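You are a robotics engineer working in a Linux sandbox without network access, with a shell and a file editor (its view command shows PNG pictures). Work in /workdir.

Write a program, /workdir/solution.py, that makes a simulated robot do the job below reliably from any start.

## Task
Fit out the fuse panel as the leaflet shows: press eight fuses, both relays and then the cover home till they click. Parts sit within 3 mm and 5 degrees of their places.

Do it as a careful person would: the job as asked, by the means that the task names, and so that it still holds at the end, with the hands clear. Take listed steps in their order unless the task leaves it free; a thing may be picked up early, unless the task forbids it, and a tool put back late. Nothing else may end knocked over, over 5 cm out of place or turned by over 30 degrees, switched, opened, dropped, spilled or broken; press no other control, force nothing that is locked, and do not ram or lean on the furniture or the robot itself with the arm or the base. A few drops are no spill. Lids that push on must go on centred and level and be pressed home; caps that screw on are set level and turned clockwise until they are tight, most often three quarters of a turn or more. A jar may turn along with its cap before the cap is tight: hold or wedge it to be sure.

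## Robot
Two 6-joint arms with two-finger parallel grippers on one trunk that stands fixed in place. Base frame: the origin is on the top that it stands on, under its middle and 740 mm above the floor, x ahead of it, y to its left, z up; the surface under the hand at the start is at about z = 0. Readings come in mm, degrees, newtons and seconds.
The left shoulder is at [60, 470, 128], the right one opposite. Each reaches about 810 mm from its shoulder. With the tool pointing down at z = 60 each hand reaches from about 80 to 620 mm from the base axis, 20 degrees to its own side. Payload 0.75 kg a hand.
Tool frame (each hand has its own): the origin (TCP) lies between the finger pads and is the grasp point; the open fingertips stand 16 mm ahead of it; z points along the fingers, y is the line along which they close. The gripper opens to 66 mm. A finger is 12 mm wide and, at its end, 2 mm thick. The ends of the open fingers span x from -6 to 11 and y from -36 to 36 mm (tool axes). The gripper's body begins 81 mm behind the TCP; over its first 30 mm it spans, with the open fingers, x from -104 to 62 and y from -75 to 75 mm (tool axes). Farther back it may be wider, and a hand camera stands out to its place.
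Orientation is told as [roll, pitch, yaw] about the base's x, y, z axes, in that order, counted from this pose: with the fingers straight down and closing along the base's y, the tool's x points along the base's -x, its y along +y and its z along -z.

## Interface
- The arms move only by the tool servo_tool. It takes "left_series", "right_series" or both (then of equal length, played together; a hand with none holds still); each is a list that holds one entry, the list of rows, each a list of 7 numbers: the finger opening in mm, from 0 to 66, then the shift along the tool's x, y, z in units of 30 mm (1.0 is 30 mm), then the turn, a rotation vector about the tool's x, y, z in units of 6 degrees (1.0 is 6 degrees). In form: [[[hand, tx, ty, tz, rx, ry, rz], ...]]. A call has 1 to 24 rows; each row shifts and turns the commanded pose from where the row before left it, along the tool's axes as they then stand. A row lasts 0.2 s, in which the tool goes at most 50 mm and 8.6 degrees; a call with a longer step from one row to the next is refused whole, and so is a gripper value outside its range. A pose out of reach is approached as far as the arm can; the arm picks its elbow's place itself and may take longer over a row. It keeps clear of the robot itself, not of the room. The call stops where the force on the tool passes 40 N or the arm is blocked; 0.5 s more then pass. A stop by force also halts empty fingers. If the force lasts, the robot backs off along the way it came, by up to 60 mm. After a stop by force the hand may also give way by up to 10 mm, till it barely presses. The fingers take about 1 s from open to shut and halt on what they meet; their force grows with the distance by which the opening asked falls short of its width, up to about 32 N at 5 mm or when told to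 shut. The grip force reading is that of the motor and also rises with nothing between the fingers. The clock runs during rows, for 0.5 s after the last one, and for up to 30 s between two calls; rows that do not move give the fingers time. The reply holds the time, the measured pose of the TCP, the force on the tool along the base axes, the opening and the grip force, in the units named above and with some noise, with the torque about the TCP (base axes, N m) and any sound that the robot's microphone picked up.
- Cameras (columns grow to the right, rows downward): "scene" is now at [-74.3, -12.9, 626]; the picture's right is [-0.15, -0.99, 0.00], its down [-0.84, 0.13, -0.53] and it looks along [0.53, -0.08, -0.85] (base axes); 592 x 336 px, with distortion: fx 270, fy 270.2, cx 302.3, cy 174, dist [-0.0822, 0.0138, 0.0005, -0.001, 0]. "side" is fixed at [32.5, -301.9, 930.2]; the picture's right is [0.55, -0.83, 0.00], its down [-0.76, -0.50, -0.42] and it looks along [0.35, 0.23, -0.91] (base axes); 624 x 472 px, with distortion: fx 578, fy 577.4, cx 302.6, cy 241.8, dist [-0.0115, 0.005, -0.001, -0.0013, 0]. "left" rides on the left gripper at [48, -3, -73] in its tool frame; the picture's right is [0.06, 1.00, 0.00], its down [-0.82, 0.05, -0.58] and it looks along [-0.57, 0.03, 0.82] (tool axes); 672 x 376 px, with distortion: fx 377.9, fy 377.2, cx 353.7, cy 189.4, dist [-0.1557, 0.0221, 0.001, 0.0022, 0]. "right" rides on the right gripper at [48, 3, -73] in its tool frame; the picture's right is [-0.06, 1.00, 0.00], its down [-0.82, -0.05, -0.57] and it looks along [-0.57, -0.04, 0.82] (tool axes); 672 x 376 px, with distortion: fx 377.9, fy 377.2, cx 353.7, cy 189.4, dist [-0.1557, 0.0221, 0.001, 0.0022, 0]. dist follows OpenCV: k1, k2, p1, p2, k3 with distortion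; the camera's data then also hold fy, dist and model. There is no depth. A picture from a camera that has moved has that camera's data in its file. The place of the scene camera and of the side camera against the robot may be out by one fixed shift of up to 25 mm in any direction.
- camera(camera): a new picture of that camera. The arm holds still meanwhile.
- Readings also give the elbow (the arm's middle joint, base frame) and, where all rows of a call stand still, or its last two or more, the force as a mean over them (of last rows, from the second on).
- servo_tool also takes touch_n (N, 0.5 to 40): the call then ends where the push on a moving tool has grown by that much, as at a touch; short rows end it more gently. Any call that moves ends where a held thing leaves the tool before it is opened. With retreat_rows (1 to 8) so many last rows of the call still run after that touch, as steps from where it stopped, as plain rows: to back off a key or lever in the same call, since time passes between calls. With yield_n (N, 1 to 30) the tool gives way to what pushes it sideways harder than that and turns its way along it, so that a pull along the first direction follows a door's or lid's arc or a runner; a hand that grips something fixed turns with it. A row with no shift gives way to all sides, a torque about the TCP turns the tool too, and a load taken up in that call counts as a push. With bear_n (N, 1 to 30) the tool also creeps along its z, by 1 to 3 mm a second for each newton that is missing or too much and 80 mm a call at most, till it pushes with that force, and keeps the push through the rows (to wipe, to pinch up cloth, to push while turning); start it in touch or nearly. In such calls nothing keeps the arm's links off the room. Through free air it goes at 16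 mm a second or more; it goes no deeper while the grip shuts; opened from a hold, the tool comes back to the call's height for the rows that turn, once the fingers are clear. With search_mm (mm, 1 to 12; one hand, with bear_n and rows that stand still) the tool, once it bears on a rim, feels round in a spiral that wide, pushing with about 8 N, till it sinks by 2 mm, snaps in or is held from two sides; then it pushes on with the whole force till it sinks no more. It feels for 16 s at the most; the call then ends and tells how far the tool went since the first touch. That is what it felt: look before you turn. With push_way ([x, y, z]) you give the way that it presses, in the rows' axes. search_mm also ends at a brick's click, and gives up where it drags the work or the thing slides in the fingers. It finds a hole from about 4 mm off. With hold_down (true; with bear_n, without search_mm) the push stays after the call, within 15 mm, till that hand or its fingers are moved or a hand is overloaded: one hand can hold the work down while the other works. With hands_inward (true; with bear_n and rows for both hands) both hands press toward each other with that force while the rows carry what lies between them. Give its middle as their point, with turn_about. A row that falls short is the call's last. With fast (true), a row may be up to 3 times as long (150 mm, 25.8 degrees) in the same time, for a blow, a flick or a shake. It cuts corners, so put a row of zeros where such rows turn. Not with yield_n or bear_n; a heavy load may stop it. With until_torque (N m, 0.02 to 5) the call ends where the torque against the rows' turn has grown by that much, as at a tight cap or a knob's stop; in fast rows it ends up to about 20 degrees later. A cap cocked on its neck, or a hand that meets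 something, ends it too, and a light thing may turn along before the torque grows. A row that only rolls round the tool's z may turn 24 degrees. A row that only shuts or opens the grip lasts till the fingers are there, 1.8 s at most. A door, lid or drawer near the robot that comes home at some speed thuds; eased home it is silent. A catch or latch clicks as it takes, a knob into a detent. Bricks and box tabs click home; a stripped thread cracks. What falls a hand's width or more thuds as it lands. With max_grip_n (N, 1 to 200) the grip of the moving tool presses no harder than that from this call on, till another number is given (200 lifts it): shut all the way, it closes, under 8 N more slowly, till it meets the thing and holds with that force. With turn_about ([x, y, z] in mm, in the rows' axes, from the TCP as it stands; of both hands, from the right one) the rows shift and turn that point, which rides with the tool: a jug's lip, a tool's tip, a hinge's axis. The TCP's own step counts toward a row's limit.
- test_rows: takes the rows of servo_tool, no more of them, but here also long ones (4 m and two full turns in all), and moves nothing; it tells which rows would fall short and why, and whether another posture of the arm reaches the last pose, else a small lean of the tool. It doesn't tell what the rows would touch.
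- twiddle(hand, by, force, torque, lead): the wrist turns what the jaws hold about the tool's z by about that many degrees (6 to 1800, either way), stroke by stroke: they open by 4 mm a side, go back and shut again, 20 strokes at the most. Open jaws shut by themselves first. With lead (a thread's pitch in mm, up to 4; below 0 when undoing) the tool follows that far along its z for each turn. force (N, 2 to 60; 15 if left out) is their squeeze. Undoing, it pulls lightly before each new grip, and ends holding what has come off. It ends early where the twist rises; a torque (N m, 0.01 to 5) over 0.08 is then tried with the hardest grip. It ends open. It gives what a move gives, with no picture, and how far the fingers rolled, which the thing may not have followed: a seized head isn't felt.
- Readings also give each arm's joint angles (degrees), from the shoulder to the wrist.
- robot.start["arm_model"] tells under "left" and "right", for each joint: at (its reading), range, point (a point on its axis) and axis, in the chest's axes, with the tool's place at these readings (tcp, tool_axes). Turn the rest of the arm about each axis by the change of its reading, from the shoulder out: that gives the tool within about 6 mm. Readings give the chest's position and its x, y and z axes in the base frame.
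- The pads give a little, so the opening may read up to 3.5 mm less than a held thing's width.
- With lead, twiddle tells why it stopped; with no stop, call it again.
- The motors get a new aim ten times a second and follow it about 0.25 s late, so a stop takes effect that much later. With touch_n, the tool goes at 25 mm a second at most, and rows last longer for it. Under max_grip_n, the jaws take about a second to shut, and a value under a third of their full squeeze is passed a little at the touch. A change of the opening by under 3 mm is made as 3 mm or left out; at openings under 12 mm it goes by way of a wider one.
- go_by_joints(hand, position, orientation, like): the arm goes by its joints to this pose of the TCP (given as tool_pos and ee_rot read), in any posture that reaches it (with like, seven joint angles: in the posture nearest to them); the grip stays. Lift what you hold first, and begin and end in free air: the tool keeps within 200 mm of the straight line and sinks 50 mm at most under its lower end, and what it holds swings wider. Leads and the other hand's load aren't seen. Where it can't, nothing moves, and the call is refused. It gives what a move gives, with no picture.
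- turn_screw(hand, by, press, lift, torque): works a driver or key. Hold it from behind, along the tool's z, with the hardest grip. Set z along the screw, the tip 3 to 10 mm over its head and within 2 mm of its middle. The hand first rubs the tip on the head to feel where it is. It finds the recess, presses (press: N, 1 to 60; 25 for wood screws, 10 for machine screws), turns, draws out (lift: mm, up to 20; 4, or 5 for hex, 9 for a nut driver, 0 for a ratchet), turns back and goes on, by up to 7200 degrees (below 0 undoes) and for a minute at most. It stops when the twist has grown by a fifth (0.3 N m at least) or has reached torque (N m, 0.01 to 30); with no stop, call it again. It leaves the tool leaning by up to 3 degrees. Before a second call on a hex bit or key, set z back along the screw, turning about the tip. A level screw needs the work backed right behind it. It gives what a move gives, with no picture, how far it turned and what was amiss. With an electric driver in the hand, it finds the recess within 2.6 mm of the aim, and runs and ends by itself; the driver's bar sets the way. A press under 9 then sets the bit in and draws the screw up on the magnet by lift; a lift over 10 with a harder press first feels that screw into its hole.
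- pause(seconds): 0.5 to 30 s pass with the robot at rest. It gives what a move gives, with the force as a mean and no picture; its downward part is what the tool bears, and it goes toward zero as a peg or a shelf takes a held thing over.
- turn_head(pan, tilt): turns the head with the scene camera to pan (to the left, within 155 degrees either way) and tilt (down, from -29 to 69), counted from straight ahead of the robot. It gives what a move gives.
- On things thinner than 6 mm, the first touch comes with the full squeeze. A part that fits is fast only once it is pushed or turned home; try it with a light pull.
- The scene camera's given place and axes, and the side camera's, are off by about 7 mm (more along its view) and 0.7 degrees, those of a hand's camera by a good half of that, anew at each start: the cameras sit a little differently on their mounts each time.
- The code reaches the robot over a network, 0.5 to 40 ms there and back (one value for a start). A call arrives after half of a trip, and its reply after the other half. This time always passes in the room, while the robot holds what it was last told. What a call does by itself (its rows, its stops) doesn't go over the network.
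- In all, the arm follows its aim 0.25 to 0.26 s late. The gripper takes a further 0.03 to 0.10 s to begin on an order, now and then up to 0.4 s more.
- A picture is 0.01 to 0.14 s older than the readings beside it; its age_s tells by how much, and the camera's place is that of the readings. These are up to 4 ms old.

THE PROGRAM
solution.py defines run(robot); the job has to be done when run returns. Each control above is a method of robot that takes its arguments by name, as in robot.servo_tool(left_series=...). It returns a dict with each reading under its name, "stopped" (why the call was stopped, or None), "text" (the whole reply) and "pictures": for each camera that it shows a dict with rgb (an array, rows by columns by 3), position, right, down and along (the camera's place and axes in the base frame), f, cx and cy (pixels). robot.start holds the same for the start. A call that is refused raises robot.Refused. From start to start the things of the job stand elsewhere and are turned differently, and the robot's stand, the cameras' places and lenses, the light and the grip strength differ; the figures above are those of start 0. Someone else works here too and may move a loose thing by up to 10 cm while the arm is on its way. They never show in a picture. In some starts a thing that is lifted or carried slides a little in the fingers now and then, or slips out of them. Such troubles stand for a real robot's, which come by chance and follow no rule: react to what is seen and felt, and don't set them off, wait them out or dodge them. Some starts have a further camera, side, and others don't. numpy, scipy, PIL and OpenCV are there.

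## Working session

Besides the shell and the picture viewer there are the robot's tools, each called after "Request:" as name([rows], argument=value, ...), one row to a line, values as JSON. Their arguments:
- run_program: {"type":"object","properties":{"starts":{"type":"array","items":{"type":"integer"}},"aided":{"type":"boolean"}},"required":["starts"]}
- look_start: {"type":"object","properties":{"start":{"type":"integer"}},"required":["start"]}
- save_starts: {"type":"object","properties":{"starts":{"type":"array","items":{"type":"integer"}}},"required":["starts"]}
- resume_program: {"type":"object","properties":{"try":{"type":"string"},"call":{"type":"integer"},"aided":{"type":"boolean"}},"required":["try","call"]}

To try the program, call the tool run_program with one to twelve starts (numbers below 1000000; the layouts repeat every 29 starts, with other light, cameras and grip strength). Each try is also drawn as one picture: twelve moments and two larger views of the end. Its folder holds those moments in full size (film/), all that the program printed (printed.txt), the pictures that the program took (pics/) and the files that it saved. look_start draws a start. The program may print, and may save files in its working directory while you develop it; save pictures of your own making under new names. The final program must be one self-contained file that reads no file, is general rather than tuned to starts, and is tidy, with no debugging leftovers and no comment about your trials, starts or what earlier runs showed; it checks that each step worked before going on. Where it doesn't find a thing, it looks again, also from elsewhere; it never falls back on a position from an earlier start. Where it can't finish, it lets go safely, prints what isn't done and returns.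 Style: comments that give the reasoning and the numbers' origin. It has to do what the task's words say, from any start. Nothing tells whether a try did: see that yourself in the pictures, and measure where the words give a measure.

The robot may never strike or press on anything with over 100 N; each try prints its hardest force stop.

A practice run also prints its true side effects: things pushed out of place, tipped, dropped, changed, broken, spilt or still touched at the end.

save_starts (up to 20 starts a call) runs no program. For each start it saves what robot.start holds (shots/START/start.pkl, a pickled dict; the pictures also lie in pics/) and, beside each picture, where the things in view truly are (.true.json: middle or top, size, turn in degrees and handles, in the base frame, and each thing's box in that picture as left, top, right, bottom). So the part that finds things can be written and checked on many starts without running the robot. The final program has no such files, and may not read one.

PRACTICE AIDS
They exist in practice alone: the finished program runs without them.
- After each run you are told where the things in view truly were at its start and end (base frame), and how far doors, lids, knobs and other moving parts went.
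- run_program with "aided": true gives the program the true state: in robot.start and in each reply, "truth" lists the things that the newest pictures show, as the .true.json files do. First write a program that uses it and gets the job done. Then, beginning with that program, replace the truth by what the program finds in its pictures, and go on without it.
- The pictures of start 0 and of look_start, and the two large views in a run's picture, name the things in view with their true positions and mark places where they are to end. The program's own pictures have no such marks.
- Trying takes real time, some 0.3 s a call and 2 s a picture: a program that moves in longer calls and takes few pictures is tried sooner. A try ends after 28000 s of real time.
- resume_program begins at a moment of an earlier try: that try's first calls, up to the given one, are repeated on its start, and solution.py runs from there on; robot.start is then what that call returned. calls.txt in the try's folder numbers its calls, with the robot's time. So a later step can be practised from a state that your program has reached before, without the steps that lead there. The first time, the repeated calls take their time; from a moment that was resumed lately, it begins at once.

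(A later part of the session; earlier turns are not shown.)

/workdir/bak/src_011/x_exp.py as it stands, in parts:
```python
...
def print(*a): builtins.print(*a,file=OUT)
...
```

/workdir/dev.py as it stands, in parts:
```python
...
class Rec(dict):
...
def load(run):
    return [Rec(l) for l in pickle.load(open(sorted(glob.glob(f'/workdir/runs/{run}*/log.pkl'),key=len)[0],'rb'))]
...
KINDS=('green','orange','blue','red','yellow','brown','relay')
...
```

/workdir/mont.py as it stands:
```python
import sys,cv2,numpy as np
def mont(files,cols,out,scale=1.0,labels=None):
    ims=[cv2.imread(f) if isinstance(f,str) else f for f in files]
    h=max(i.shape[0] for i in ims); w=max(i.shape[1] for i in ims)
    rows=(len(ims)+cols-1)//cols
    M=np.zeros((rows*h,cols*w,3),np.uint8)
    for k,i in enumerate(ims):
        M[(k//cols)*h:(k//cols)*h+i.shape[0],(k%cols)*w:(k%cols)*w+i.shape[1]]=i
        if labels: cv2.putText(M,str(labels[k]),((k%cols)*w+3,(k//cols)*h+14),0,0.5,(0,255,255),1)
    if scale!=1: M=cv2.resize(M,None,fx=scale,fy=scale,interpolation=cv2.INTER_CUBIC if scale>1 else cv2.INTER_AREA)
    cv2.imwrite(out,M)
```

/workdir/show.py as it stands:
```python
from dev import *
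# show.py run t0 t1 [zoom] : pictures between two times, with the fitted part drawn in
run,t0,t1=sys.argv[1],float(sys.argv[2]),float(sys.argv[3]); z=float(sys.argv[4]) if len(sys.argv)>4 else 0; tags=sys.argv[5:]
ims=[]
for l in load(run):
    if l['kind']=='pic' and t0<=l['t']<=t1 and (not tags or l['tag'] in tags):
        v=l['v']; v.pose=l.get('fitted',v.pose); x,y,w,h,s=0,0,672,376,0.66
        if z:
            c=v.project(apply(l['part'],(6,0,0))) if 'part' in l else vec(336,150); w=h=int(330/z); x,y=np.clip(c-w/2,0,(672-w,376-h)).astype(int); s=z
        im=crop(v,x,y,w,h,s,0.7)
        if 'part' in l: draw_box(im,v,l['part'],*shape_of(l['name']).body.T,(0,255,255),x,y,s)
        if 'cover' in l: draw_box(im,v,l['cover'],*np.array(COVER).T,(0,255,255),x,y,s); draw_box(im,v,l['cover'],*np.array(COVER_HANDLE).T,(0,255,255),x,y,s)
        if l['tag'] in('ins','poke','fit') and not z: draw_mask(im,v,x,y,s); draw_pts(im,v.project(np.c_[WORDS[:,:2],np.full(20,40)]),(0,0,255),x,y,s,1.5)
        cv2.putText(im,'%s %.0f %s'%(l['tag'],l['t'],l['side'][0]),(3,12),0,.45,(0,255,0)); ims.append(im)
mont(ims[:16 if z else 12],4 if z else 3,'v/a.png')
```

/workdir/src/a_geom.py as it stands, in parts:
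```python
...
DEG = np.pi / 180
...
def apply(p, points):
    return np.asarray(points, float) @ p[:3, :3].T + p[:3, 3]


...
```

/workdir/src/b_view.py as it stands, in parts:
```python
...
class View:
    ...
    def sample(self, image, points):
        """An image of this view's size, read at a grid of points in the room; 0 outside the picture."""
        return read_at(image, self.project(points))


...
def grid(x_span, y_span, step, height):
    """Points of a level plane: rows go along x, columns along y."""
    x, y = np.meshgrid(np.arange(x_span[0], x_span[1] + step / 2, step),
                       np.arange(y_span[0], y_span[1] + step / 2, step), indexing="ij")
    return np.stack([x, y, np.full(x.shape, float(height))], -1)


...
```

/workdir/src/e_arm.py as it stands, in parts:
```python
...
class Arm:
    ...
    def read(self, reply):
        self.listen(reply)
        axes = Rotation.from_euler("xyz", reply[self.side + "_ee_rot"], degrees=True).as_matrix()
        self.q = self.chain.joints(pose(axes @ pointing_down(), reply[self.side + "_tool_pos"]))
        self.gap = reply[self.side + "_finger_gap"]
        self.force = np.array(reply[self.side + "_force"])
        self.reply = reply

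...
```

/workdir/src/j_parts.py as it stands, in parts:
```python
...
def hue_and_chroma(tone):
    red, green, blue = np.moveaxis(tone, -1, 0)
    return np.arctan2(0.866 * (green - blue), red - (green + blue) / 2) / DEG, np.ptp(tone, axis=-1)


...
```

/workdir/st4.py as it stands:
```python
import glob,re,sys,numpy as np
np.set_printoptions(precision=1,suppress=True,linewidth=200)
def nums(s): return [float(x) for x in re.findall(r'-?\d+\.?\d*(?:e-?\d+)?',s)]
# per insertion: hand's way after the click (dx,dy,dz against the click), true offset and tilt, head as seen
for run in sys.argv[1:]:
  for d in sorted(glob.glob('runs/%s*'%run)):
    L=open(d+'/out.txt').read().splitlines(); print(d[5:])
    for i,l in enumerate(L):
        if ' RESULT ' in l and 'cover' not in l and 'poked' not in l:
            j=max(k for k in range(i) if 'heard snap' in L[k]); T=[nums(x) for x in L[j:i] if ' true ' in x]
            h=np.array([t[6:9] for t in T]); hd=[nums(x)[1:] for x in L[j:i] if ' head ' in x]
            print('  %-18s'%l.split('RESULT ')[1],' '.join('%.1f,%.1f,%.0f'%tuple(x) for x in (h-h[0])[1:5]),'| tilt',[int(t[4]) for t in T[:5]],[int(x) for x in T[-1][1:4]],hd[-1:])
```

Request:
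run_program(starts=[106,64,100,34], aided=true)

```text
start 106: the program ran to its end; ended at 694 s after 524 calls; force stops 0; side effects: none; picture: runs/031_start106/film.png
truly, at the start (base frame, mm): red blade fuse middle [150.0, -316.0, 3.0], turned 161.0 degrees; blue blade fuse middle [417.0, -374.0, 3.0], turned 94.0 degrees; orange blade fuse middle [346.0, -372.0, 3.0], turned 71.0 degrees; green blade fuse middle [148.0, -43.0, 3.0], turned -102.0 degrees; brown blade fuse middle [131.0, -199.0, 3.0], turned 50.0 degrees; yellow blade fuse middle [94.0, -118.0, 3.0], turned 73.0 degrees; red blade fuse middle [222.0, 58.0, 3.0], turned 70.0 degrees; blue blade fuse middle [192.0, -9.0, 3.0], turned -75.0 degrees; relay middle [165.0, -91.0, 8.0], turned -109.0 degrees; relay middle [354.0, -193.0, 12.0], turned 17.0 degrees; clear panel cover middle [369.0, 129.0, 28.0], turned -13.0 degrees; food mill bowl middle [377.0, 565.0, 66.0], turned -90.0 degrees; bearing sleeve middle [410.0, 360.0, 32.0], turned -90.0 degrees; white blade fuse middle [263.0, -281.0, 18.0], turned -90.0 degrees; purple blade fuse middle [335.0, -239.0, 18.0], turned -90.0 degrees; fuse holder middle [355.0, -260.0, 9.0], turned -90.0 degrees
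truly, at the end (base frame, mm): red blade fuse middle [150.0, -316.0, 3.0], turned 161.0 degrees; blue blade fuse middle [417.0, -374.0, 3.0], turned 94.0 degrees; orange blade fuse middle [346.0, -372.0, 3.0], turned 71.0 degrees; green blade fuse middle [385.0, -87.0, 40.0], turned 90.0 degrees; brown blade fuse middle [131.0, -199.0, 3.0], turned 50.0 degrees; yellow blade fuse middle [94.0, -118.0, 3.0], turned 73.0 degrees; red blade fuse middle [222.0, 58.0, 3.0], turned 70.0 degrees; blue blade fuse middle [192.0, -9.0, 3.0], turned -75.0 degrees; relay middle [242.0, -101.0, 8.0], turned -109.0 degrees; relay middle [354.0, -193.0, 12.0], turned 17.0 degrees; clear panel cover middle [369.0, 129.0, 28.0], turned -13.0 degrees; food mill bowl middle [377.0, 565.0, 66.0], turned -90.0 degrees; small pumpkin roll middle [265.0, -520.0, 37.0], turned -90.0 degrees; mill paddle middle [325.0, 325.0, 62.0], turned -90.0 degrees; bearing sleeve middle [410.0, 360.0, 32.0], turned -90.0 degrees; sugared slate board middle [265.0, -520.0, 4.0], turned -90.0 degrees
Setback: the part is no longer there
Setback: the fingers landed on something
Setback: the fingers landed on something
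Setback: the fingers landed on something
Setback: the fingers landed on something
Setback: the fingers landed on something
Setback: the fingers landed on something
Setback: the fingers landed on something
Setback: the fingers landed on something
Setback: the fingers landed on something
Not done: orange at 30, 6 mm from the panel's middle; blue at -17, -27 mm from the panel's middle; relay at 30, -68 mm from the panel's middle; relay at -17, -68 mm from the panel's middle; the cover
VERDICT [('orange', 30.0, 6, None), ('blue', -17.0, -27, None), ('relay', 30.0, -68, None), ('relay', -17.0, -68, None), ('clear', 0, 0, None)] [0. 1.]

start 64: the program ran to its end; ended at 655 s after 490 calls; force stops 0; side effects: none; picture: runs/031_start64/film.png
truly, at the start (base frame, mm): red blade fuse middle [460.0, -105.0, 3.0], turned 139.0 degrees; blue blade fuse middle [350.0, -305.0, 3.0], turned -170.0 degrees; orange blade fuse middle [433.0, -301.0, 3.0], turned -18.0 degrees; green blade fuse middle [389.0, -322.0, 3.0], turned -24.0 degrees; brown blade fuse middle [199.0, -189.0, 3.0], turned 135.0 degrees; yellow blade fuse middle [511.0, -230.0, 3.0], turned 105.0 degrees; red blade fuse middle [231.0, 32.0, 3.0], turned 83.0 degrees; blue blade fuse middle [451.0, 14.0, 3.0], turned 2.0 degrees; relay middle [549.0, -335.0, 8.0], turned -127.0 degrees; relay middle [169.0, -66.0, 8.0], turned 101.0 degrees; clear panel cover middle [375.0, 190.0, 28.0], turned -6.0 degrees; white blade fuse middle [263.0, -231.0, 18.0], turned -90.0 degrees; purple blade fuse middle [335.0, -189.0, 18.0], turned -90.0 degrees; fuse holder middle [355.0, -210.0, 9.0], turned -90.0 degrees; leaflet middle [628.0, 15.0, 133.0], turned -92.0 degrees; small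 pumpkin roll middle [265.0, -470.0, 37.0], turned -90.0 degrees
truly, at the end (base frame, mm): red blade fuse middle [460.0, -105.0, 3.0], turned 139.0 degrees; blue blade fuse middle [350.0, -305.0, 3.0], turned -170.0 degrees; orange blade fuse middle [385.0, -4.0, 40.0], turned 90.0 degrees; green blade fuse middle [385.0, -37.0, 41.0], turned 90.0 degrees; brown blade fuse middle [199.0, -189.0, 3.0], turned 135.0 degrees; yellow blade fuse middle [511.0, -230.0, 3.0], turned 105.0 degrees; red blade fuse middle [231.0, 32.0, 3.0], turned 83.0 degrees; blue blade fuse middle [338.0, -37.0, 40.0], turned 90.0 degrees; relay middle [338.0, -78.0, 46.0], turned 90.0 degrees; relay middle [385.0, -78.0, 47.0], turned 90.0 degrees; clear panel cover middle [375.0, 190.0, 28.0], turned -6.0 degrees; small pumpkin roll middle [265.0, -470.0, 37.0], turned -90.0 degrees; mill paddle middle [325.0, 375.0, 62.0], turned -90.0 degrees; food mill bowl middle [377.0, 615.0, 66.0], turned -90.0 degrees; sugared slate board middle [265.0, -470.0, 4.0], turned -90.0 degrees; bearing sleeve middle [410.0, 410.0, 32.0], turned -90.0 degrees
Setback: the part has slid in the fingers
VERDICT [('clear', 0, 0, None)] [1. 2.]

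start 100: the program ran to its end; ended at 882 s after 642 calls; force stops 1, the hardest at 40 N; side effects: none; picture: runs/031_start100/film.png
truly, at the start (base frame, mm): red blade fuse middle [498.0, -354.0, 3.0], turned -118.0 degrees; blue blade fuse middle [249.0, -246.0, 3.0], turned -167.0 degrees; orange blade fuse middle [433.0, -275.0, 8.0], turned 89.0 degrees; green blade fuse middle [456.0, -437.0, 3.0], turned 2.0 degrees; brown blade fuse middle [358.0, 7.0, 3.0], turned -13.0 degrees; yellow blade fuse middle [465.0, -185.0, 3.0], turned -64.0 degrees; red blade fuse middle [500.0, -306.0, 3.0], turned 147.0 degrees; blue blade fuse middle [503.0, -201.0, 3.0], turned -8.0 degrees; relay middle [498.0, -261.0, 8.0], turned -160.0 degrees; relay middle [455.0, -122.0, 8.0], turned 74.0 degrees; clear panel cover middle [206.0, 35.0, 28.0], turned -146.0 degrees; mill paddle middle [325.0, 225.0, 62.0], turned -90.0 degrees; brass crank nut middle [410.0, 190.0, 16.0], turned -90.0 degrees; mill parts board middle [365.0, 225.0, 10.0], turned -90.0 degrees; thumb nut middle [465.0, 185.0, 16.0], turned -90.0 degrees; white blade fuse middle [263.0, -381.0, 18.0], turned -90.0 degrees
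truly, at the end (base frame, mm): red blade fuse middle [498.0, -354.0, 3.0], turned -118.0 degrees; blue blade fuse middle [466.0, -179.0, 8.0], turned 2.0 degrees; orange blade fuse middle [385.0, -154.0, 40.0], turned 90.0 degrees; green blade fuse middle [385.0, -187.0, 40.0], turned 90.0 degrees; brown blade fuse middle [358.0, 7.0, 3.0], turned -13.0 degrees; yellow blade fuse middle [469.0, -183.0, 3.0], turned -65.0 degrees; red blade fuse middle [500.0, -306.0, 3.0], turned 147.0 degrees; blue blade fuse middle [338.0, -187.0, 40.0], turned 90.0 degrees; relay middle [338.0, -228.0, 47.0], turned 90.0 degrees; relay middle [385.0, -228.0, 46.0], turned 90.0 degrees; clear panel cover middle [206.0, 35.0, 28.0], turned -146.0 degrees; food mill bowl middle [377.0, 465.0, 66.0], turned -90.0 degrees; white blade fuse middle [263.0, -381.0, 18.0], turned -90.0 degrees; small pumpkin roll middle [265.0, -620.0, 37.0], turned -90.0 degrees; purple blade fuse middle [335.0, -339.0, 18.0], turned -90.0 degrees; fuse holder middle [355.0, -360.0, 9.0], turned -90.0 degrees
Setback: stopped in row 1 (right hand): the force on the tool passed its limit at 40 N (the readings are from after the stop); the commanded pose is now the measured one
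Setback: the part is not where it was left
Setback: the part is no longer there
VERDICT [('clear', 0, 0, None)] [1. 2.]

start 34: the program ran to its end; ended at 630 s after 451 calls; force stops 0; side effects: none; picture: runs/031_start34/film.png
truly, at the start (base frame, mm): red blade fuse middle [438.0, -338.0, 3.0], turned -128.0 degrees; blue blade fuse middle [479.0, -86.0, 3.0], turned -62.0 degrees; orange blade fuse middle [247.0, -102.0, 3.0], turned -10.0 degrees; green blade fuse middle [112.0, -129.0, 3.0], turned -57.0 degrees; brown blade fuse middle [139.0, -88.0, 3.0], turned -16.0 degrees; yellow blade fuse middle [456.0, -195.0, 3.0], turned -14.0 degrees; red blade fuse middle [197.0, -324.0, 3.0], turned -147.0 degrees; blue blade fuse middle [108.0, -269.0, 3.0], turned 107.0 degrees; relay middle [487.0, -347.0, 8.0], turned 38.0 degrees; relay middle [217.0, -148.0, 8.0], turned -91.0 degrees; clear panel cover middle [362.0, 141.0, 28.0], turned -6.0 degrees; food mill bowl middle [377.0, 565.0, 66.0], turned -90.0 degrees; bearing sleeve middle [410.0, 360.0, 32.0], turned -90.0 degrees; white blade fuse middle [263.0, -281.0, 18.0], turned -90.0 degrees; purple blade fuse middle [335.0, -239.0, 18.0], turned -90.0 degrees; thumb nut middle [465.0, 365.0, 16.0], turned -90.0 degrees
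truly, at the end (base frame, mm): red blade fuse middle [438.0, -338.0, 3.0], turned -128.0 degrees; blue blade fuse middle [338.0, -87.0, 41.0], turned 90.0 degrees; orange blade fuse middle [385.0, -54.0, 40.0], turned 90.0 degrees; green blade fuse middle [385.0, -87.0, 41.0], turned 90.0 degrees; brown blade fuse middle [139.0, -88.0, 3.0], turned -16.0 degrees; yellow blade fuse middle [456.0, -195.0, 3.0], turned -14.0 degrees; red blade fuse middle [197.0, -324.0, 3.0], turned -147.0 degrees; blue blade fuse middle [108.0, -269.0, 3.0], turned 107.0 degrees; relay middle [385.0, -128.0, 46.0], turned 90.0 degrees; relay middle [338.0, -128.0, 46.0], turned 90.0 degrees; clear panel cover middle [362.0, 141.0, 28.0], turned -6.0 degrees; small pumpkin roll middle [265.0, -520.0, 37.0], turned -90.0 degrees; food mill bowl middle [377.0, 565.0, 66.0], turned -90.0 degrees; sugared slate board middle [265.0, -520.0, 4.0], turned -90.0 degrees; mill paddle middle [325.0, 325.0, 62.0], turned -90.0 degrees; bearing sleeve middle [410.0, 360.0, 32.0], turned -90.0 degrees
VERDICT [('clear', 0, 0, None)] [1. 2.]
```

```bash
cd /workdir && python3 st4.py 031; grep -v " true " runs/031_start106/out.txt | sed -n '/RESULT green/,$p' | cut -c1-140 | head -70
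```

```text
031_start100
  green 30.0 -27     0.0,-0.0,0 0.4,1.0,1 1.3,4.8,19 -0.6,1.2,34 | tilt [3, 3, 2, 2, 2] [0, 0, 0] [[0.97, -0.04, -0.69]]
  orange 30.0 6      0.1,-0.0,-0 0.5,-0.2,1 0.8,1.8,15 1.1,0.9,35 | tilt [0, 0, 0, 0, 0] [0, 0, 0] [[1.0, -0.1, -0.16]]
  blue -17.0 -27     0.0,0.0,-0 -0.3,0.3,0 1.3,3.5,18 0.7,2.3,35 | tilt [3, 3, 1, 1, 1] [0, 0, 0] [[0.86, -0.32, -0.04]]
  relay 30.0 -68     0.1,0.0,0 -0.4,0.9,-0 0.9,2.8,19 -0.1,2.0,36 | tilt [0, 0, 0, 0, 0] [0, 0, 0] [[1.0, 0.28, -0.55]]
  relay -17.0 -68    0.1,-0.1,0 -0.1,0.1,0 1.0,3.9,20 -0.6,1.9,38 | tilt [3, 3, 2, 2, 2] [0, 0, 1] [[1.0, -0.07, -1.45]]
031_start106
  green 30.0 -27     -0.1,0.1,0 0.1,1.3,0 1.4,3.5,15 1.3,2.8,34 | tilt [3, 3, 1, 1, 1] [0, 0, 0] [[1.0, -1.08, -0.28]]
031_start34
  green 30.0 -27     -0.0,-0.1,0 -1.4,1.2,-0 -0.3,3.6,17 -1.0,3.6,34 | tilt [5, 5, 2, 2, 2] [0, 0, 1] [[0.96, -0.36, -0.51]]
  orange 30.0 6      -0.1,0.1,0 1.5,-0.5,-0 2.9,1.4,12 2.1,2.5,32 | tilt [2, 2, 1, 1, 1] [0, 0, 0] [[1.0, -0.5, -0.26]]
  blue -17.0 -27     -0.1,0.0,0 -0.4,2.6,0 0.1,5.2,15 0.1,3.6,33 | tilt [2, 2, 2, 2, 2] [0, 0, 1] [[0.99, -0.22, -0.1]]
  relay 30.0 -68     0.0,0.1,-0 0.5,0.9,1 1.2,2.6,17 1.4,1.8,36 | tilt [0, 0, 0, 0, 0] [0, 0, 0] [[1.0, -0.04, -0.34]]
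  relay -17.0 -68    -0.1,0.0,0 -0.3,1.1,1 0.1,3.2,15 -0.0,2.4,35 | tilt [1, 1, 1, 1, 1] [0, 0, 0] [[1.0, -0.04, 0.13]]
031_start64
  green 30.0 -27     0.1,-0.4,0 0.1,-0.1,0 0.5,2.2,13 1.2,3.4,34 | tilt [3, 3, 2, 2, 2] [0, 0, 1] [[0.97, -0.39, -0.63]]
  orange 30.0 6      0.0,0.0,0 -0.1,0.5,0 0.7,2.6,14 0.6,1.9,31 | tilt [0, 0, 0, 0, 0] [0, 0, 0] [[1.0, 0.1, -0.14]]
  blue -17.0 -27     0.1,-0.1,0 0.1,-0.5,0 -0.2,2.9,15 -0.9,2.6,32 | tilt [2, 2, 1, 1, 1] [0, 0, 0] [[0.94, -0.3, -0.04]]
  relay 30.0 -68     0.0,-0.1,0 -0.1,-0.1,0 0.3,1.4,14 0.3,2.0,33 | tilt [1, 1, 1, 1, 1] [0, 0, 1] [[1.0, -0.12, -0.13]]
  relay -17.0 -68    0.1,-0.1,0 0.0,0.0,0 1.2,3.9,17 0.8,3.0,35 | tilt [0, 0, 0, 0, 0] [0, 0, 0] [[1.0, -0.2, -0.26]]
455 RESULT green 30.0 -27
455 take orange [  -7.39 -312.89    2.46] right 45
461   refit take [0.99] [-5.94  1.72  4.21  0.19 -0.47 -1.48]
464   sunk [ 0.41 -0.74  4.21] [-1.3  1.2  8.8]
464 SETBACK the fingers landed on something
476 search [ -13.33 -311.17    2.42] 130 2
479   examine orange 1 True [ -10.91 -312.94    2.46] [0. 0. 1.] 0.83 0.13
485   examine orange 2 True [  -9.56 -312.41    2.46] [0. 0. 1.] 0.81 0.8
485 take orange [  -9.56 -312.41    2.46] right 45
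492   refit take [1.] [-4.06  1.37  3.78  0.13 -0.64 -1.6 ]
495   sunk [ 0.65 -0.52  4.02] [ 4.4 -0.3 11.7]
495 SETBACK the fingers landed on something
507 search [ -13.62 -311.04    2.4 ] 130 2
510   examine orange 1 True [ -10.8  -312.61    2.46] [0. 0. 1.] 0.84 0.12
516   examine orange 2 True [  -9.88 -312.77    2.46] [0. 0. 1.] 0.82 0.8
516 take orange [  -9.88 -312.77    2.46] right 45
523   refit take [0.99] [-3.71  1.82  3.67  0.26 -0.46 -1.64]
526   sunk [ 0.59 -0.2   4.13] [ 6.7 -0.1  8.3]
526 SETBACK the fingers landed on something
541 search [ -13.59 -310.95    2.42] 130 3
545   examine orange 1 True [  -9.88 -313.      2.46] [0. 0. 1.] 0.86 0.65
550   examine orange 2 True [ -10.42 -312.84    2.46] [0. 0. 1.] 0.81 0.78
550 take orange [ -10.42 -312.84    2.46] right 45
555   refit take [1.] [-2.88  1.77  3.87  0.22 -0.62 -1.65]
558   sunk [0.77 0.25 4.14] [-1.3  0.   9.8]
558 SETBACK the fingers landed on something
573 search [ -13.3  -311.08    2.41] 130 3
577   examine orange 1 True [ -10.   -312.99    2.46] [0. 0. 1.] 0.85 0.65
582   examine orange 2 True [ -10.67 -312.95    2.46] [0. 0. 1.] 0.8 0.79
582 take orange [ -10.67 -312.95    2.46] right 45
587   refit take [1.] [-2.72  1.56  3.9   0.27 -0.61 -1.7 ]
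590   sunk [-0.78 -0.42  4.04] [-6.2 -2.2  6.5]
590 SETBACK the fingers landed on something
605 search [ -13.39 -311.39    2.41] 130 3
609   examine orange 1 True [  -9.83 -313.16    2.46] [0. 0. 1.] 0.87 0.64
614   examine orange 2 True [ -10.45 -313.1     2.46] [0. 0. 1.] 0.82 0.79
614 take orange [ -10.45 -313.1     2.46] right 45
619   refit take [1.] [-2.97  1.86  4.04  0.1  -0.61 -1.46]
622   sunk [-0.13 -0.77  4.11] [ 0.5 -1.9 10.6]
622 SETBACK the fingers landed on something
637 search [ -13.42 -311.24    2.4 ] 130 3
641   examine orange 1 True [  -9.87 -312.84    2.46] [0. 0. 1.] 0.86 0.64
646   examine orange 2 True [ -10.47 -312.9     2.46] [0. 0. 1.] 0.8 0.76
646 take orange [ -10.47 -312.9     2.46] right 45
651   refit take [1.] [-3.04  1.71  4.01  0.23 -0.6  -1.76]
654   sunk [-0.69 -0.19  4.1 ] [-0.2 -1.4  8.8]
654 SETBACK the fingers landed on something
666 search [ -13.51 -311.19    2.41] 130 2
670   examine orange 1 True [ -10.05 -312.89    2.46] [0. 0. 1.] 0.86 0.66
675   examine orange 2 True [ -10.54 -312.94    2.46] [0. 0. 1.] 0.8 0.82
675 take orange [ -10.54 -312.94    2.46] right 45
680   refit take [1.] [-3.2   1.59  3.74  0.35 -0.54 -1.79]
683   sunk [-0.23 -0.35  4.09] [ 3.8 -2.  12. ]
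683 SETBACK the fingers landed on something
694 FINAL green 30.0 -27 (array([0., 0., 0.]), 1, 0.0, 'green')
694 FINAL orange 30.0 6 None
694 FINAL blue -17.0 -27 None
694 FINAL relay 30.0 -68 None
694 FINAL relay -17.0 -68 None
694 FINAL clear 0 0 None
694 END cpu 69
```

```bash
cd /workdir && grep -v " true " runs/031_start100/out.txt | grep -B14 -A16 "STOPPED" | cut -c1-140 | head -70
```

```text
429   down 10.5 [-0.63 -0.14] 11.4 [-0.1 -0.4  2.8]
430   down 9.4 [-0.17  0.01] 9.1 [-0.5 -0.1  3.4]
430   down 7.1 [0.48 0.39] 7.2 [-0.5  1.1  4. ]
431   down 5.2 [ 0.71 -0.2 ] 5.8 [0.6 1.7 2.3]
432   down 3.8 [-0.28 -0.01] 3.8 [0.1 0.  2.7]
433   down 1.8 [-0.4   0.52] 1.9 [0.3 1.6 2.8]
433   down -0.1 [-0.32  1.14] 0.0 [0.  1.7 2.8]
434   press 3 [30.11  5.52 44.65] [-0.4 -4.   6.1] 17.9
435   press 6 [30.03  5.6  44.66] [-3.7 -0.5 12.5] 17.9
436   press 9 [30.03  5.6  44.66] [-3.8 -4.6 16.5] 17.9
436   press 12 [30.02  5.57 44.56] [-5.5 -4.  21.9] 17.9
437   press 15 [30.04  5.55 44.58] [-5.3 -2.2 26.9] 17.9
438   press 18 [29.95  5.63 44.59] [-5.3 -7.5 30.5] 17.9
438   press 21 [29.96  5.59 44.6 ] [-7.9 -6.5 38.4] 17.9
439 STOPPED stopped in row 1 (right hand): the force on the tool passed its limit at 40 N (t
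439 SETBACK stopped in row 1 (right hand): the force on the tool passed its limit at 40 N (the readings are from after the stop); the comman
455   examine orange 1 False [114.32   0.93   2.46] [0. 0. 1.] 0.04 0.0
464   examine orange 2 False [110.11 -13.67   6.05] [1. 0. 0.] 0.24 -0.04
464 SETBACK the part is not where it was left
471   head 0.23 [-3.38  0.58]
478 search [111.38  -5.35   2.46] 130 3
570 search [0. 0. 0.] 900 19
580   examine orange 1 True [-110.04  -95.81    2.46] [0. 0. 1.] 0.86 0.0
586   examine orange 2 True [-110.31  -96.39    2.46] [0. 0. 1.] 0.82 0.87
586 take orange [-110.31  -96.39    2.46] right 45
593   refit take [1.] [-0.72  1.65 -3.42  0.05 -0.13  1.77]
596   sunk [-0.07  0.28  0.1 ] [1.3 2.4 2.9]
597   gap 17.9
598   refit lift [1.] [ 0.63  0.02  0.16 -0.58 -0.1  -0.41]
598   grip [4.34 0.   2.28] [4.38 0.   2.95]
609   fix 8 [-0.32  0.58 -0.04  0.32 -0.01 -0.04]
```

```bash
cd /workdir && awk '$1>=415 && $1<=442' runs/031_start100/out.txt | grep -v " down \| press " | cut -c1-140; python3 show.py 031_start100 405 472 0
```

```text
423   fix 6 [-0.36  0.25  0.18  0.21 -0.02 -0.  ]
428   fix 3 [ 0.4   0.34 -0.07 -0.18  0.02  0.15]
428   head 0.85 [-0.05  0.13]
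430      true [ 3.  0. 24.] 3 1.0 hand [30.78  6.   55.76] roll 0.0 gap 17.9
430      true [ 4.  0. 23.] 3 1.0 hand [31.44  6.38 53.88] roll 0.0 gap 17.9
431      true [ 4.  0. 21.] 3 1.0 hand [31.67  5.79 52.41] roll -0.1 gap 17.9
432      true [ 4.  0. 19.] 3 1.0 hand [30.67  5.98 50.49] roll 0.1 gap 17.9
433      true [ 3.  0. 17.] 3 1.0 hand [30.56  6.51 48.53] roll -0.1 gap 17.9
433      true [ 3.  1. 15.] 3 1.0 hand [30.63  7.14 46.66] roll -0.1 gap 17.9
434      true [ 3.  0. 13.] 3 2.0 hand [30.11  5.52 44.65] roll 0.4 gap 17.9
435      true [ 3.  0. 13.] 3 2.0 hand [30.03  5.6  44.66] roll 0.4 gap 17.9
436      true [ 3.  0. 13.] 3 2.0 hand [30.03  5.6  44.66] roll 0.4 gap 17.9
436      true [ 3.  0. 13.] 3 1.0 hand [30.02  5.57 44.56] roll 0.4 gap 17.9
437      true [ 3.  0. 13.] 3 1.0 hand [30.04  5.55 44.58] roll 0.4 gap 17.9
438      true [ 3.  0. 13.] 3 1.0 hand [29.95  5.63 44.59] roll 0.5 gap 17.9
438      true [ 3.  0. 13.] 3 1.0 hand [29.96  5.59 44.6 ] roll 0.5 gap 17.9
439 STOPPED stopped in row 1 (right hand): the force on the tool passed its limit at 40 N (t
439      true [ 3.  0. 13.] 3 1.0 hand [30.08  5.62 44.61] roll 0.4 gap 17.9
439 SETBACK stopped in row 1 (right hand): the force on the tool passed its limit at 40 N (the readings are from after the stop); the comman
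```

View /workdir/v/a.png

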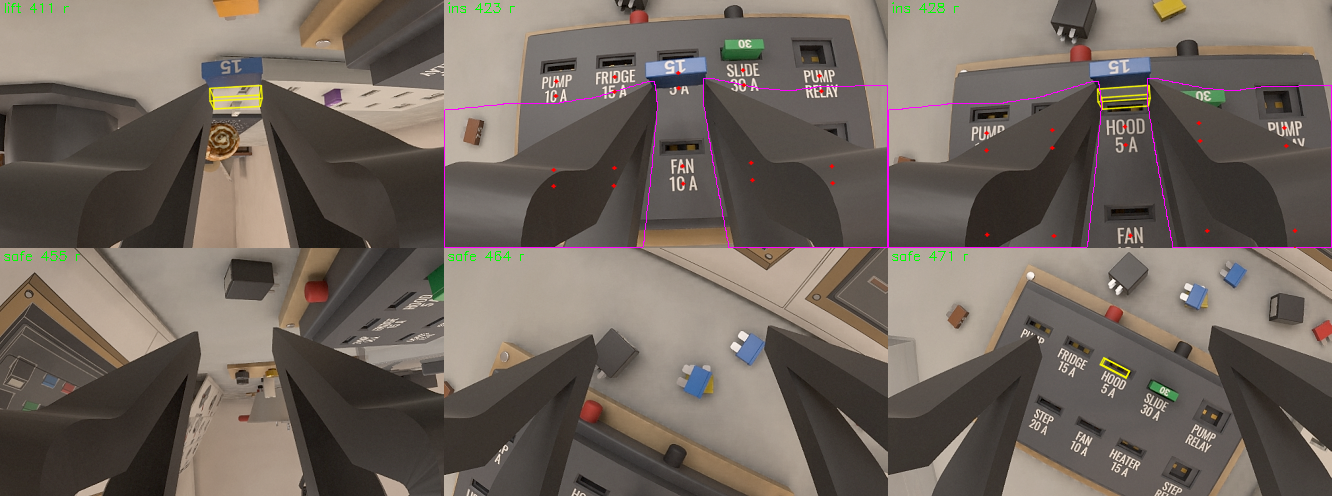

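```bash
cd /workdir && cat > t_col4.py <<'E'
from dev import *
import os
rows=[]
for d in sorted(glob.glob('runs/02[358]_*')):
    run=d.split('/')[-1]; log=[Rec(l) for l in pickle.load(open(d+'/log.pkl','rb'))]
    for l in log:
        if l['kind']=='pic' and l['tag'] in('ins','up') and l.get('name','relay')!='relay':
            v=l['v']; v.pose=l.get('fitted',v.pose); p=l['part']
            g=grid((-8,8),(-1.5,1.5),0.5,0)[...,[2,0,1]]
            m=np.median(v.sample(v.tone,apply(p,g))**2.2,axis=(0,1)); rows.append((run,l['t'],l['tag'],l['name'],*hue_and_chroma(m),m.max()))
pickle.dump(rows,open('/tmp/col4.pkl','wb'))
for tag in ('ins','up'):
  for n in KINDS[:-1]:
    a=np.array([r[4:] for r in rows if r[2]==tag and r[3]==n]); print(tag,n,len(a),'hue',np.percentile(a[:,0],(0,2,10,50,90,98,100)).round(0),'chroma',np.percentile(a[:,1],(0,2,10,50,90,98,100)))
E
python3 t_col4.py; cat > st5.py <<'E'
import glob,re,sys,numpy as np
np.set_printoptions(precision=2,suppress=True,linewidth=200)
def nums(s): return [float(x) for x in re.findall(r'-?\d+\.?\d*(?:e-?\d+)?',s)]
R=[]
for run in sys.argv[1:]:
  for d in sorted(glob.glob('runs/%s*'%run)):
    L=[l for l in open(d+'/out.txt').read().splitlines() if ' true ' not in l]
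    for i,l in enumerate(L[:-5]):
        if 'refit take' in l and 'sunk' in L[i+1]:
            r=nums(l.split(']')[-2]); s=nums(L[i+1])[1:]; p=nums(L[i-1].split('[')[1]); g=nums(L[i+4])[1:] if ' grip ' in L[i+4] else [np.nan]*6
            R.append((r[2],s[2],s[5],g[5]-g[2],np.hypot(*p[:2]),'relay' in L[i-1]))
R=np.array(R); print(len(R))
for rel in (0,1):
  for lo,hi in ((-9,-3),(-3,-2),(-2,-1),(-1,0),(0,1),(1,2),(2,3),(3,9)):
    a=R[(R[:,0]>=lo)&(R[:,0]<hi)&(R[:,5]==rel)]
    if len(a): print(rel,(lo,hi),len(a),'sunk z',np.percentile(a[:,1],(10,50,90,100)),'Fz',np.percentile(a[:,2],(50,90)),'grip dz - sunk',np.nanpercentile(a[:,3]-a[:,1],(10,50,90)),'r',np.median(a[:,4]).round())
E
python3 st5.py 023 025 028
```

```text
ins green 48 hue [127. 129. 130. 140. 148. 155. 156.] chroma [0.1  0.12 0.51 0.59 0.71 0.78 0.8 ]
ins orange 34 hue [14. 16. 17. 19. 19. 20. 20.] chroma [0.95 0.98 1.06 1.17 1.28 1.34 1.4 ]
ins blue 81 hue [-136. -134. -133. -131. -130. -129. -129.] chroma [0.32 0.84 1.06 1.29 1.52 1.73 1.92]
ins red 72 hue [-13. -11.  -6.  -3.  -1.  -0.  -0.] chroma [0.43 0.66 0.79 0.92 1.12 1.43 1.75]
ins yellow 48 hue [-136.   27.   41.   45.   48.   50.   50.] chroma [0.05 0.1  0.85 1.19 1.43 1.55 1.85]
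ins brown 36 hue [-32. -29. -24.   3.  10.  12.  12.] chroma [0.09 0.09 0.1  0.15 0.2  0.24 0.25]
up green 35 hue [131. 131. 132. 134. 139. 142. 144.] chroma [0.7  0.7  0.73 0.81 0.94 0.96 0.96]
up orange 34 hue [18. 18. 19. 20. 21. 21. 21.] chroma [1.46 1.49 1.53 1.73 1.97 2.05 2.06]
up blue 68 hue [-134. -133. -133. -131. -130. -130. -130.] chroma [1.3  1.36 1.44 1.66 1.97 2.1  2.23]
up red 68 hue [-5. -4. -2. -1. -0.  0.  0.] chroma [1.05 1.09 1.18 1.33 1.55 1.69 1.79]
up yellow 34 hue [42. 42. 43. 44. 47. 51. 53.] chroma [0.96 1.08 1.38 1.82 2.19 2.84 2.98]
up brown 34 hue [-5. -3.  5. 10. 12. 12. 13.] chroma [0.15 0.16 0.19 0.28 0.34 0.36 0.36]
366
0 (-9, -3) 9 sunk z [-1.07 -0.82 -0.21  0.14] Fz [2.5  3.22] grip dz - sunk [1.31 1.89 2.05] r 152.0
0 (-3, -2) 47 sunk z [-1.27 -0.26  0.25  0.38] Fz [2.7  3.84] grip dz - sunk [0.55 1.43 2.19] r 174.0
0 (-2, -1) 124 sunk z [-1.04 -0.58  0.33  0.49] Fz [2.4 3.6] grip dz - sunk [-0.22  0.75  1.43] r 160.0
0 (-1, 0) 91 sunk z [-0.82 -0.2   0.29  0.46] Fz [2.5 4.3] grip dz - sunk [-0.64  0.11  0.83] r 170.0
0 (0, 1) 17 sunk z [0.21 0.34 0.9  1.31] Fz [5.1  7.32] grip dz - sunk [-1.11 -0.72 -0.25] r 185.0
0 (1, 2) 7 sunk z [1.21 1.88 2.03 2.04] Fz [ 7.6  11.18] grip dz - sunk [-2.09 -1.96 -1.2 ] r 129.0
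0 (2, 3) 1 sunk z [2.94 2.94 2.94 2.94] Fz [11.6 11.6] grip dz - sunk [-3.32 -3.32 -3.32] r 313.0
0 (3, 9) 1 sunk z [3.33 3.33 3.33 3.33] Fz [9.3 9.3] grip dz - sunk [nan nan nan] r 313.0
1 (-9, -3) 1 sunk z [-0.8 -0.8 -0.8 -0.8] Fz [-2.8 -2.8] grip dz - sunk [1.09 1.09 1.09] r 132.0
1 (-3, -2) 2 sunk z [-1.49 -1.15 -0.81 -0.73] Fz [2.9  3.38] grip dz - sunk [0.64 0.64 0.64] r 130.0
1 (-2, -1) 23 sunk z [-1.95 -0.47  0.16  0.23] Fz [2.3  3.18] grip dz - sunk [0.11 1.14 1.84] r 153.0
1 (-1, 0) 32 sunk z [-1.63 -0.68  0.18  0.43] Fz [1.6  2.87] grip dz - sunk [-0.24  0.45  1.02] r 131.0
1 (0, 1) 8 sunk z [-1.07 -0.73 -0.02  0.41] Fz [2.2  2.89] grip dz - sunk [-1.16 -0.56 -0.08] r 162.0
1 (1, 2) 1 sunk z [-1.02 -1.02 -1.02 -1.02] Fz [2.6 2.6] grip dz - sunk [-1.37 -1.37 -1.37] r 356.0
1 (2, 3) 2 sunk z [-0.66 -0.22  0.23  0.34] Fz [2.95 3.55] grip dz - sunk [-2.39 -2.16 -1.93] r 130.0
numpy/lib/_nanfunctions_impl.py:1406: RuntimeWarning: All-NaN slice encountered
  return _nanquantile_unchecked(
```

```bash
cd /workdir && for r in 028_start105 030_start105 028_start106 028_start87; do echo == $r; grep -v " true " runs/$r/out.txt | grep -B4 "SETBACK the fingers landed" | grep -v "^--\|SETBACK" | cut -c1-130 | head -26; done; grep tips runs/031_start106/out.txt runs/028_start106/out.txt | cut -c1-220
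```

```text
== 028_start105
1136 RESULT relay 30.0 -68
1136 fetch relay [ 90.82 101.6   10.24] left gap 37.3 lean 0 -> [-130.    110.      9.74]
1160   refit pick [0.53] [-0.23 -2.12  2.88 -1.38 -0.14 -2.62]
1168   sunk [0.84 0.99 3.9 ] [-6.8 10.2  7.9]
1256   examine relay 2 True [89.58 99.12 12.4 ] [-0.47  0.    0.88] 0.55 0.5
1256 fetch relay [89.58 99.12 12.4 ] left gap 34.0 lean -15 -> [-130.45   31.68    4.73]
1270   refit pick [0.46] [-1.5  -1.44 -0.38  0.91 -0.39  0.89]
1275   sunk [ 0.64 -0.32  3.36] [-9.8  9.8  1.4]
1310   examine relay 2 True [ 92.78 102.23   7.5 ] [0. 0. 1.] 0.53 0.22
1310 fetch relay [ 92.78 102.23   7.5 ] left gap 34.0 lean -15 -> [-130.     10.      4.29]
1327   refit pick [0.41] [-4.32 -4.43  1.71  0.25  0.35  4.29]
1330   sunk [ 1.59 -0.77  8.08] [0.7 1.3 1.1]
1366   examine relay 2 True [ 92.99 100.35   7.5 ] [0. 0. 1.] 0.55 0.37
1366 fetch relay [ 92.99 100.35   7.5 ] left gap 34.0 lean -15 -> [-130.     10.      4.29]
1382   refit pick [0.46] [-5.1  -3.39  2.12 -0.37  0.43  0.76]
1386   sunk [ 0.17 -0.37  9.16] [-8.8  8.5  0.2]
1422   examine relay 2 True [ 91.57 101.48  10.24] [-0.    0.28  0.96] 0.56 0.45
1422 fetch relay [ 91.57 101.48  10.24] left gap 37.3 lean 0 -> [-130.    110.      9.74]
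1435   refit pick [0.62] [-1.34 -2.31  4.02 -1.52 -0.25 -7.6 ]
1440   sunk [0.19 0.23 3.91] [-5.4  7.1  6.7]
1476   examine relay 2 True [89.66 98.95 12.4 ] [-0.47  0.    0.88] 0.55 0.51
1476 fetch relay [89.66 98.95 12.4 ] left gap 34.0 lean -15 -> [-130.45   31.68    4.73]
1489   refit pick [0.42] [-0.79 -0.64 -2.09  0.    0.2   0.46]
1494   sunk [0.92 0.04 3.36] [11.2 -8.5  4.9]
== 030_start105
290 RESULT relay 30.0 -68
290 fetch relay [ 92.28 101.1   10.24] left gap 37.3 lean 15 -> [-130.     70.      7.04]
311   refit pick [0.59] [ 1.05  2.07 -5.03  2.35 -0.4  -6.32]
312   sunk [ 3.22 -1.11 24.59] [-10.8  10.2  -0.7]
396   examine relay 2 True [89.16 98.14 10.54] [-0.28 -0.    0.96] 0.6 1.59
396 fetch relay [89.16 98.14 10.54] left gap 34.0 lean 15 -> [-169.96   89.93    8.28]
410   refit pick [0.59] [ 2.95  1.58  0.9   0.47  0.66 -3.06]
412   sunk [ 0.87 -1.59 22.26] [-4.2  4.8  3.2]
492   examine relay 2 True [89.26 98.02 10.54] [-0.28 -0.    0.96] 0.62 1.44
492 fetch relay [89.26 98.02 10.54] left gap 34.0 lean 15 -> [-169.96   89.93    8.28]
506   refit pick [0.52] [ 2.89  1.52  1.59  0.87  0.74 -3.46]
508   sunk [ 3.09 -3.65 24.96] [-11.9   9.7  -0.5]
== 028_start106
413 RESULT green 30.0 -27
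413 take orange [  -8.47 -312.88    2.46] right 45
419   refit take [1.] [-4.84  1.4   3.06  0.42 -0.61 -1.71]
422   sunk [-0.08  0.69  3.33] [ 3.  -0.4  9.3]
== 028_start87
846 RESULT red -17.0 6
846 fetch yellow [108.01   5.46   2.46] left gap 31.1 lean 15 -> [ 70.   150.     2.99]
874   refit pick [1.] [-0.88  1.83  0.26 -0.01 -0.07 -2.  ]
877   sunk [ 0.43 -1.77  7.37] [  7.8 -10.    0.5]
runs/031_start106/out.txt:58 tips True [ 3.46 -0.76 14.42] res [0.85 2.1  0.33 0.51 0.33 0.38] [ 0.55 -0.02  0.43  0.64  1.39 -3.31]
runs/031_start106/out.txt:102 tips True [ 0.13  0.2  18.3 ] res [1.26 1.18 0.55 0.72 0.61 0.5 ] [-0.45 -0.56  0.16  0.67 -0.66  1.89]
runs/028_start106/out.txt:58 tips True [ 3.3  -0.63 14.77] res [0.79 1.68 0.41 0.35 0.3  0.32] [ 0.57  0.08  0.2   0.63  1.53 -3.25]
runs/028_start106/out.txt:103 tips True [ 0.88  0.07 17.45] res [1.64 1.25 0.58 0.64 0.61 0.54] [-0.46 -0.45  0.18  0.68 -0.7   1.81]
```

```bash
cd /workdir && cat > mv2.py <<'E'
from dev import *
run,t0,t1=sys.argv[1],float(sys.argv[2]),float(sys.argv[3])
for l in load(run):
    if l['kind']=='mv' and t0<=l['t']<=t1: print('%.1f'%l['t'],l['side'][0],l['hand'][:3,3].round(1),'q',(l['q']/DEG).round(1),'lag',(l['aim']-l['q'])/DEG,l['F'],l['gap'])
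E
python3 mv2.py 030_start105 309 313; python3 mv2.py 030_start105 408 413;  python3 mv2.py 028_start105 1268 1276; python3 mv2.py 028_start105 1380 1386.5; python3 show.py 028_start105 1240 1390 0 pick search
```

```text
311.4 l [ 86.9 102.   25.8] q [-43.   52.1  44.1 -14.9  84.  -88.3] lag [ 0.25 -2.5  -0.22  0.19  0.09  0.51] [ 15.2 -14.1  -1.5] 37.0
312.4 l [ 96.6 102.2  31.5] q [-42.9  52.7  41.5 -13.1  84.6 -82.8] lag [ 0.1  -0.39 -1.02  0.19  0.51  0.01] [-10.8  10.2  -0.7] 37.0
408.0 l [ 92.  101.4 153.5] q [-44.1  46.9  28.9 -10.8  96.3 -59.7] lag [  0.95   2.59  14.42  -3.84 -11.65 -28.69] [10.  -9.4  1.1] 34.0
410.5 l [ 86.5 101.3  33.4] q [-43.1  51.9  43.1 -14.7  85.1 -88.6] lag [-0.02 -2.41  0.29 -0.03 -0.51  0.21] [ 13.2 -13.1  -1. ] 34.0
411.6 l [93.  98.1 33.1] q [-42.9  51.9  43.1 -14.7  83.3 -85.1] lag [ 0.07 -0.35 -0.67 -0.06 -0.15  0.11] [-4.2  4.8  3.2] 34.0
412.3 r [ -71.1 -403.6  250.7] q [  0.3 -23.2 106.    0.2  98.1   0.6] lag [-0.27 -0.69 -0.39 -0.21  0.18 -0.6 ] [ 1.1  0.3 -0.6] 65.9
413.0 r [ -71.1 -403.6  250.6] q [  0.3 -23.1 105.9   0.2  98.2   0.6] lag [ 0.   -0.06  0.03 -0.   -0.07  0.  ] [ 0.1 -0.4  2.9] 65.9
1268.2 l [124.  137.9  86. ] q [-46.9  53.1  29.5   8.3  96.6  93.3] lag [ 0.06  0.07 -1.84 -0.09  0.75  0.26] [-10.2  10.4  -1.9] 65.9
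1270.5 l [ 85.9 103.1  30.1] q [-43.6  54.1  39.2 -14.7  88.   95.6] lag [ 0.05 -2.52  0.3  -0.2  -0.76  0.11] [ 14.4 -15.1  -0.8] 34.0
1271.6 l [88.4 97.6 22.5] q [-44.   52.9  42.9 -14.2  83.   95.6] lag [-0.24 -2.28 -0.06 -0.08 -0.39 -0.02] [ 14.6 -13.6  -1.4] 34.0
1272.3 l [89.6 96.8 17.7] q [-43.9  52.8  43.9 -14.2  81.5  95.8] lag [-0.26 -0.99  0.31 -0.14 -0.52  0.23] [-1.8  2.8  2.5] 34.0
1273.0 l [88.8 97.3 12.1] q [-44.   52.8  45.  -14.2  80.5  96.2] lag [-0.25 -2.35  0.82 -0.23 -0.69  0.11] [ 13.  -12.1   1.2] 34.0
1273.7 l [88.8 97.3 12.1] q [-44.   52.6  45.3 -14.2  80.2  96.1] lag [-0.27 -2.37  1.3  -0.23 -1.01  0.3 ] [ 12.8 -11.2   2.7] 34.0
1274.4 l [88.7 97.4 12.2] q [-44.   51.8  46.8 -14.2  79.   96.4] lag [-0.27 -1.77  0.61 -0.26 -0.35  0.18] [ 12.6 -11.3   3.4] 33.8
1275.1 l [88.7 97.4 12.2] q [-44.   51.8  46.8 -14.2  79.   96.4] lag [-0.31 -0.26 -0.53 -0.19  0.18  0.02] [-9.8  9.8  1.4] 33.8
1275.8 r [ -74.8 -405.3  251.5] q [ -0.2 -23.3 105.9   0.1  98.3  -0.1] lag [ 0.19 -0.56 -0.38 -0.1  -0.06  0.07] [ 2.  -0.1  0.7] 65.9
1382.4 l [ 88.8 104.5  25.6] q [-43.2  53.1  42.  -14.8  85.3  93.4] lag [ 0.04 -1.95 -0.72 -0.1  -0.02  0.1 ] [ 14.2 -13.1  -0.5] 33.8
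1383.5 l [88.4 95.5 20.6] q [-43.8  52.   45.  -15.1  80.7  93.6] lag [-0.02 -2.16 -0.14 -0.44 -0.3   0.22] [ 13.3 -13.6  -1.5] 33.8
1384.4 l [87.7 95.8 13.1] q [-43.7  51.5  47.5 -15.7  78.3  94.3] lag [ 0.18 -1.   -0.28 -0.02 -0.31  0.25] [10.2 -8.4  4.8] 34.2
1385.2 l [88.2 95.6 13. ] q [-43.5  51.   48.6 -16.   77.2  94.6] lag [ 0.16  0.01 -0.3   0.21 -0.32  0.37] [ 5.7 -5.7 11.7] 34.4
1386.0 l [88.  96.6 12.8] q [-43.5  50.9  48.8 -15.9  77.2  94.7] lag [ 0.1  -0.11 -1.07  0.13  0.24  0.13] [-8.8  8.5  0.2] 33.8
```

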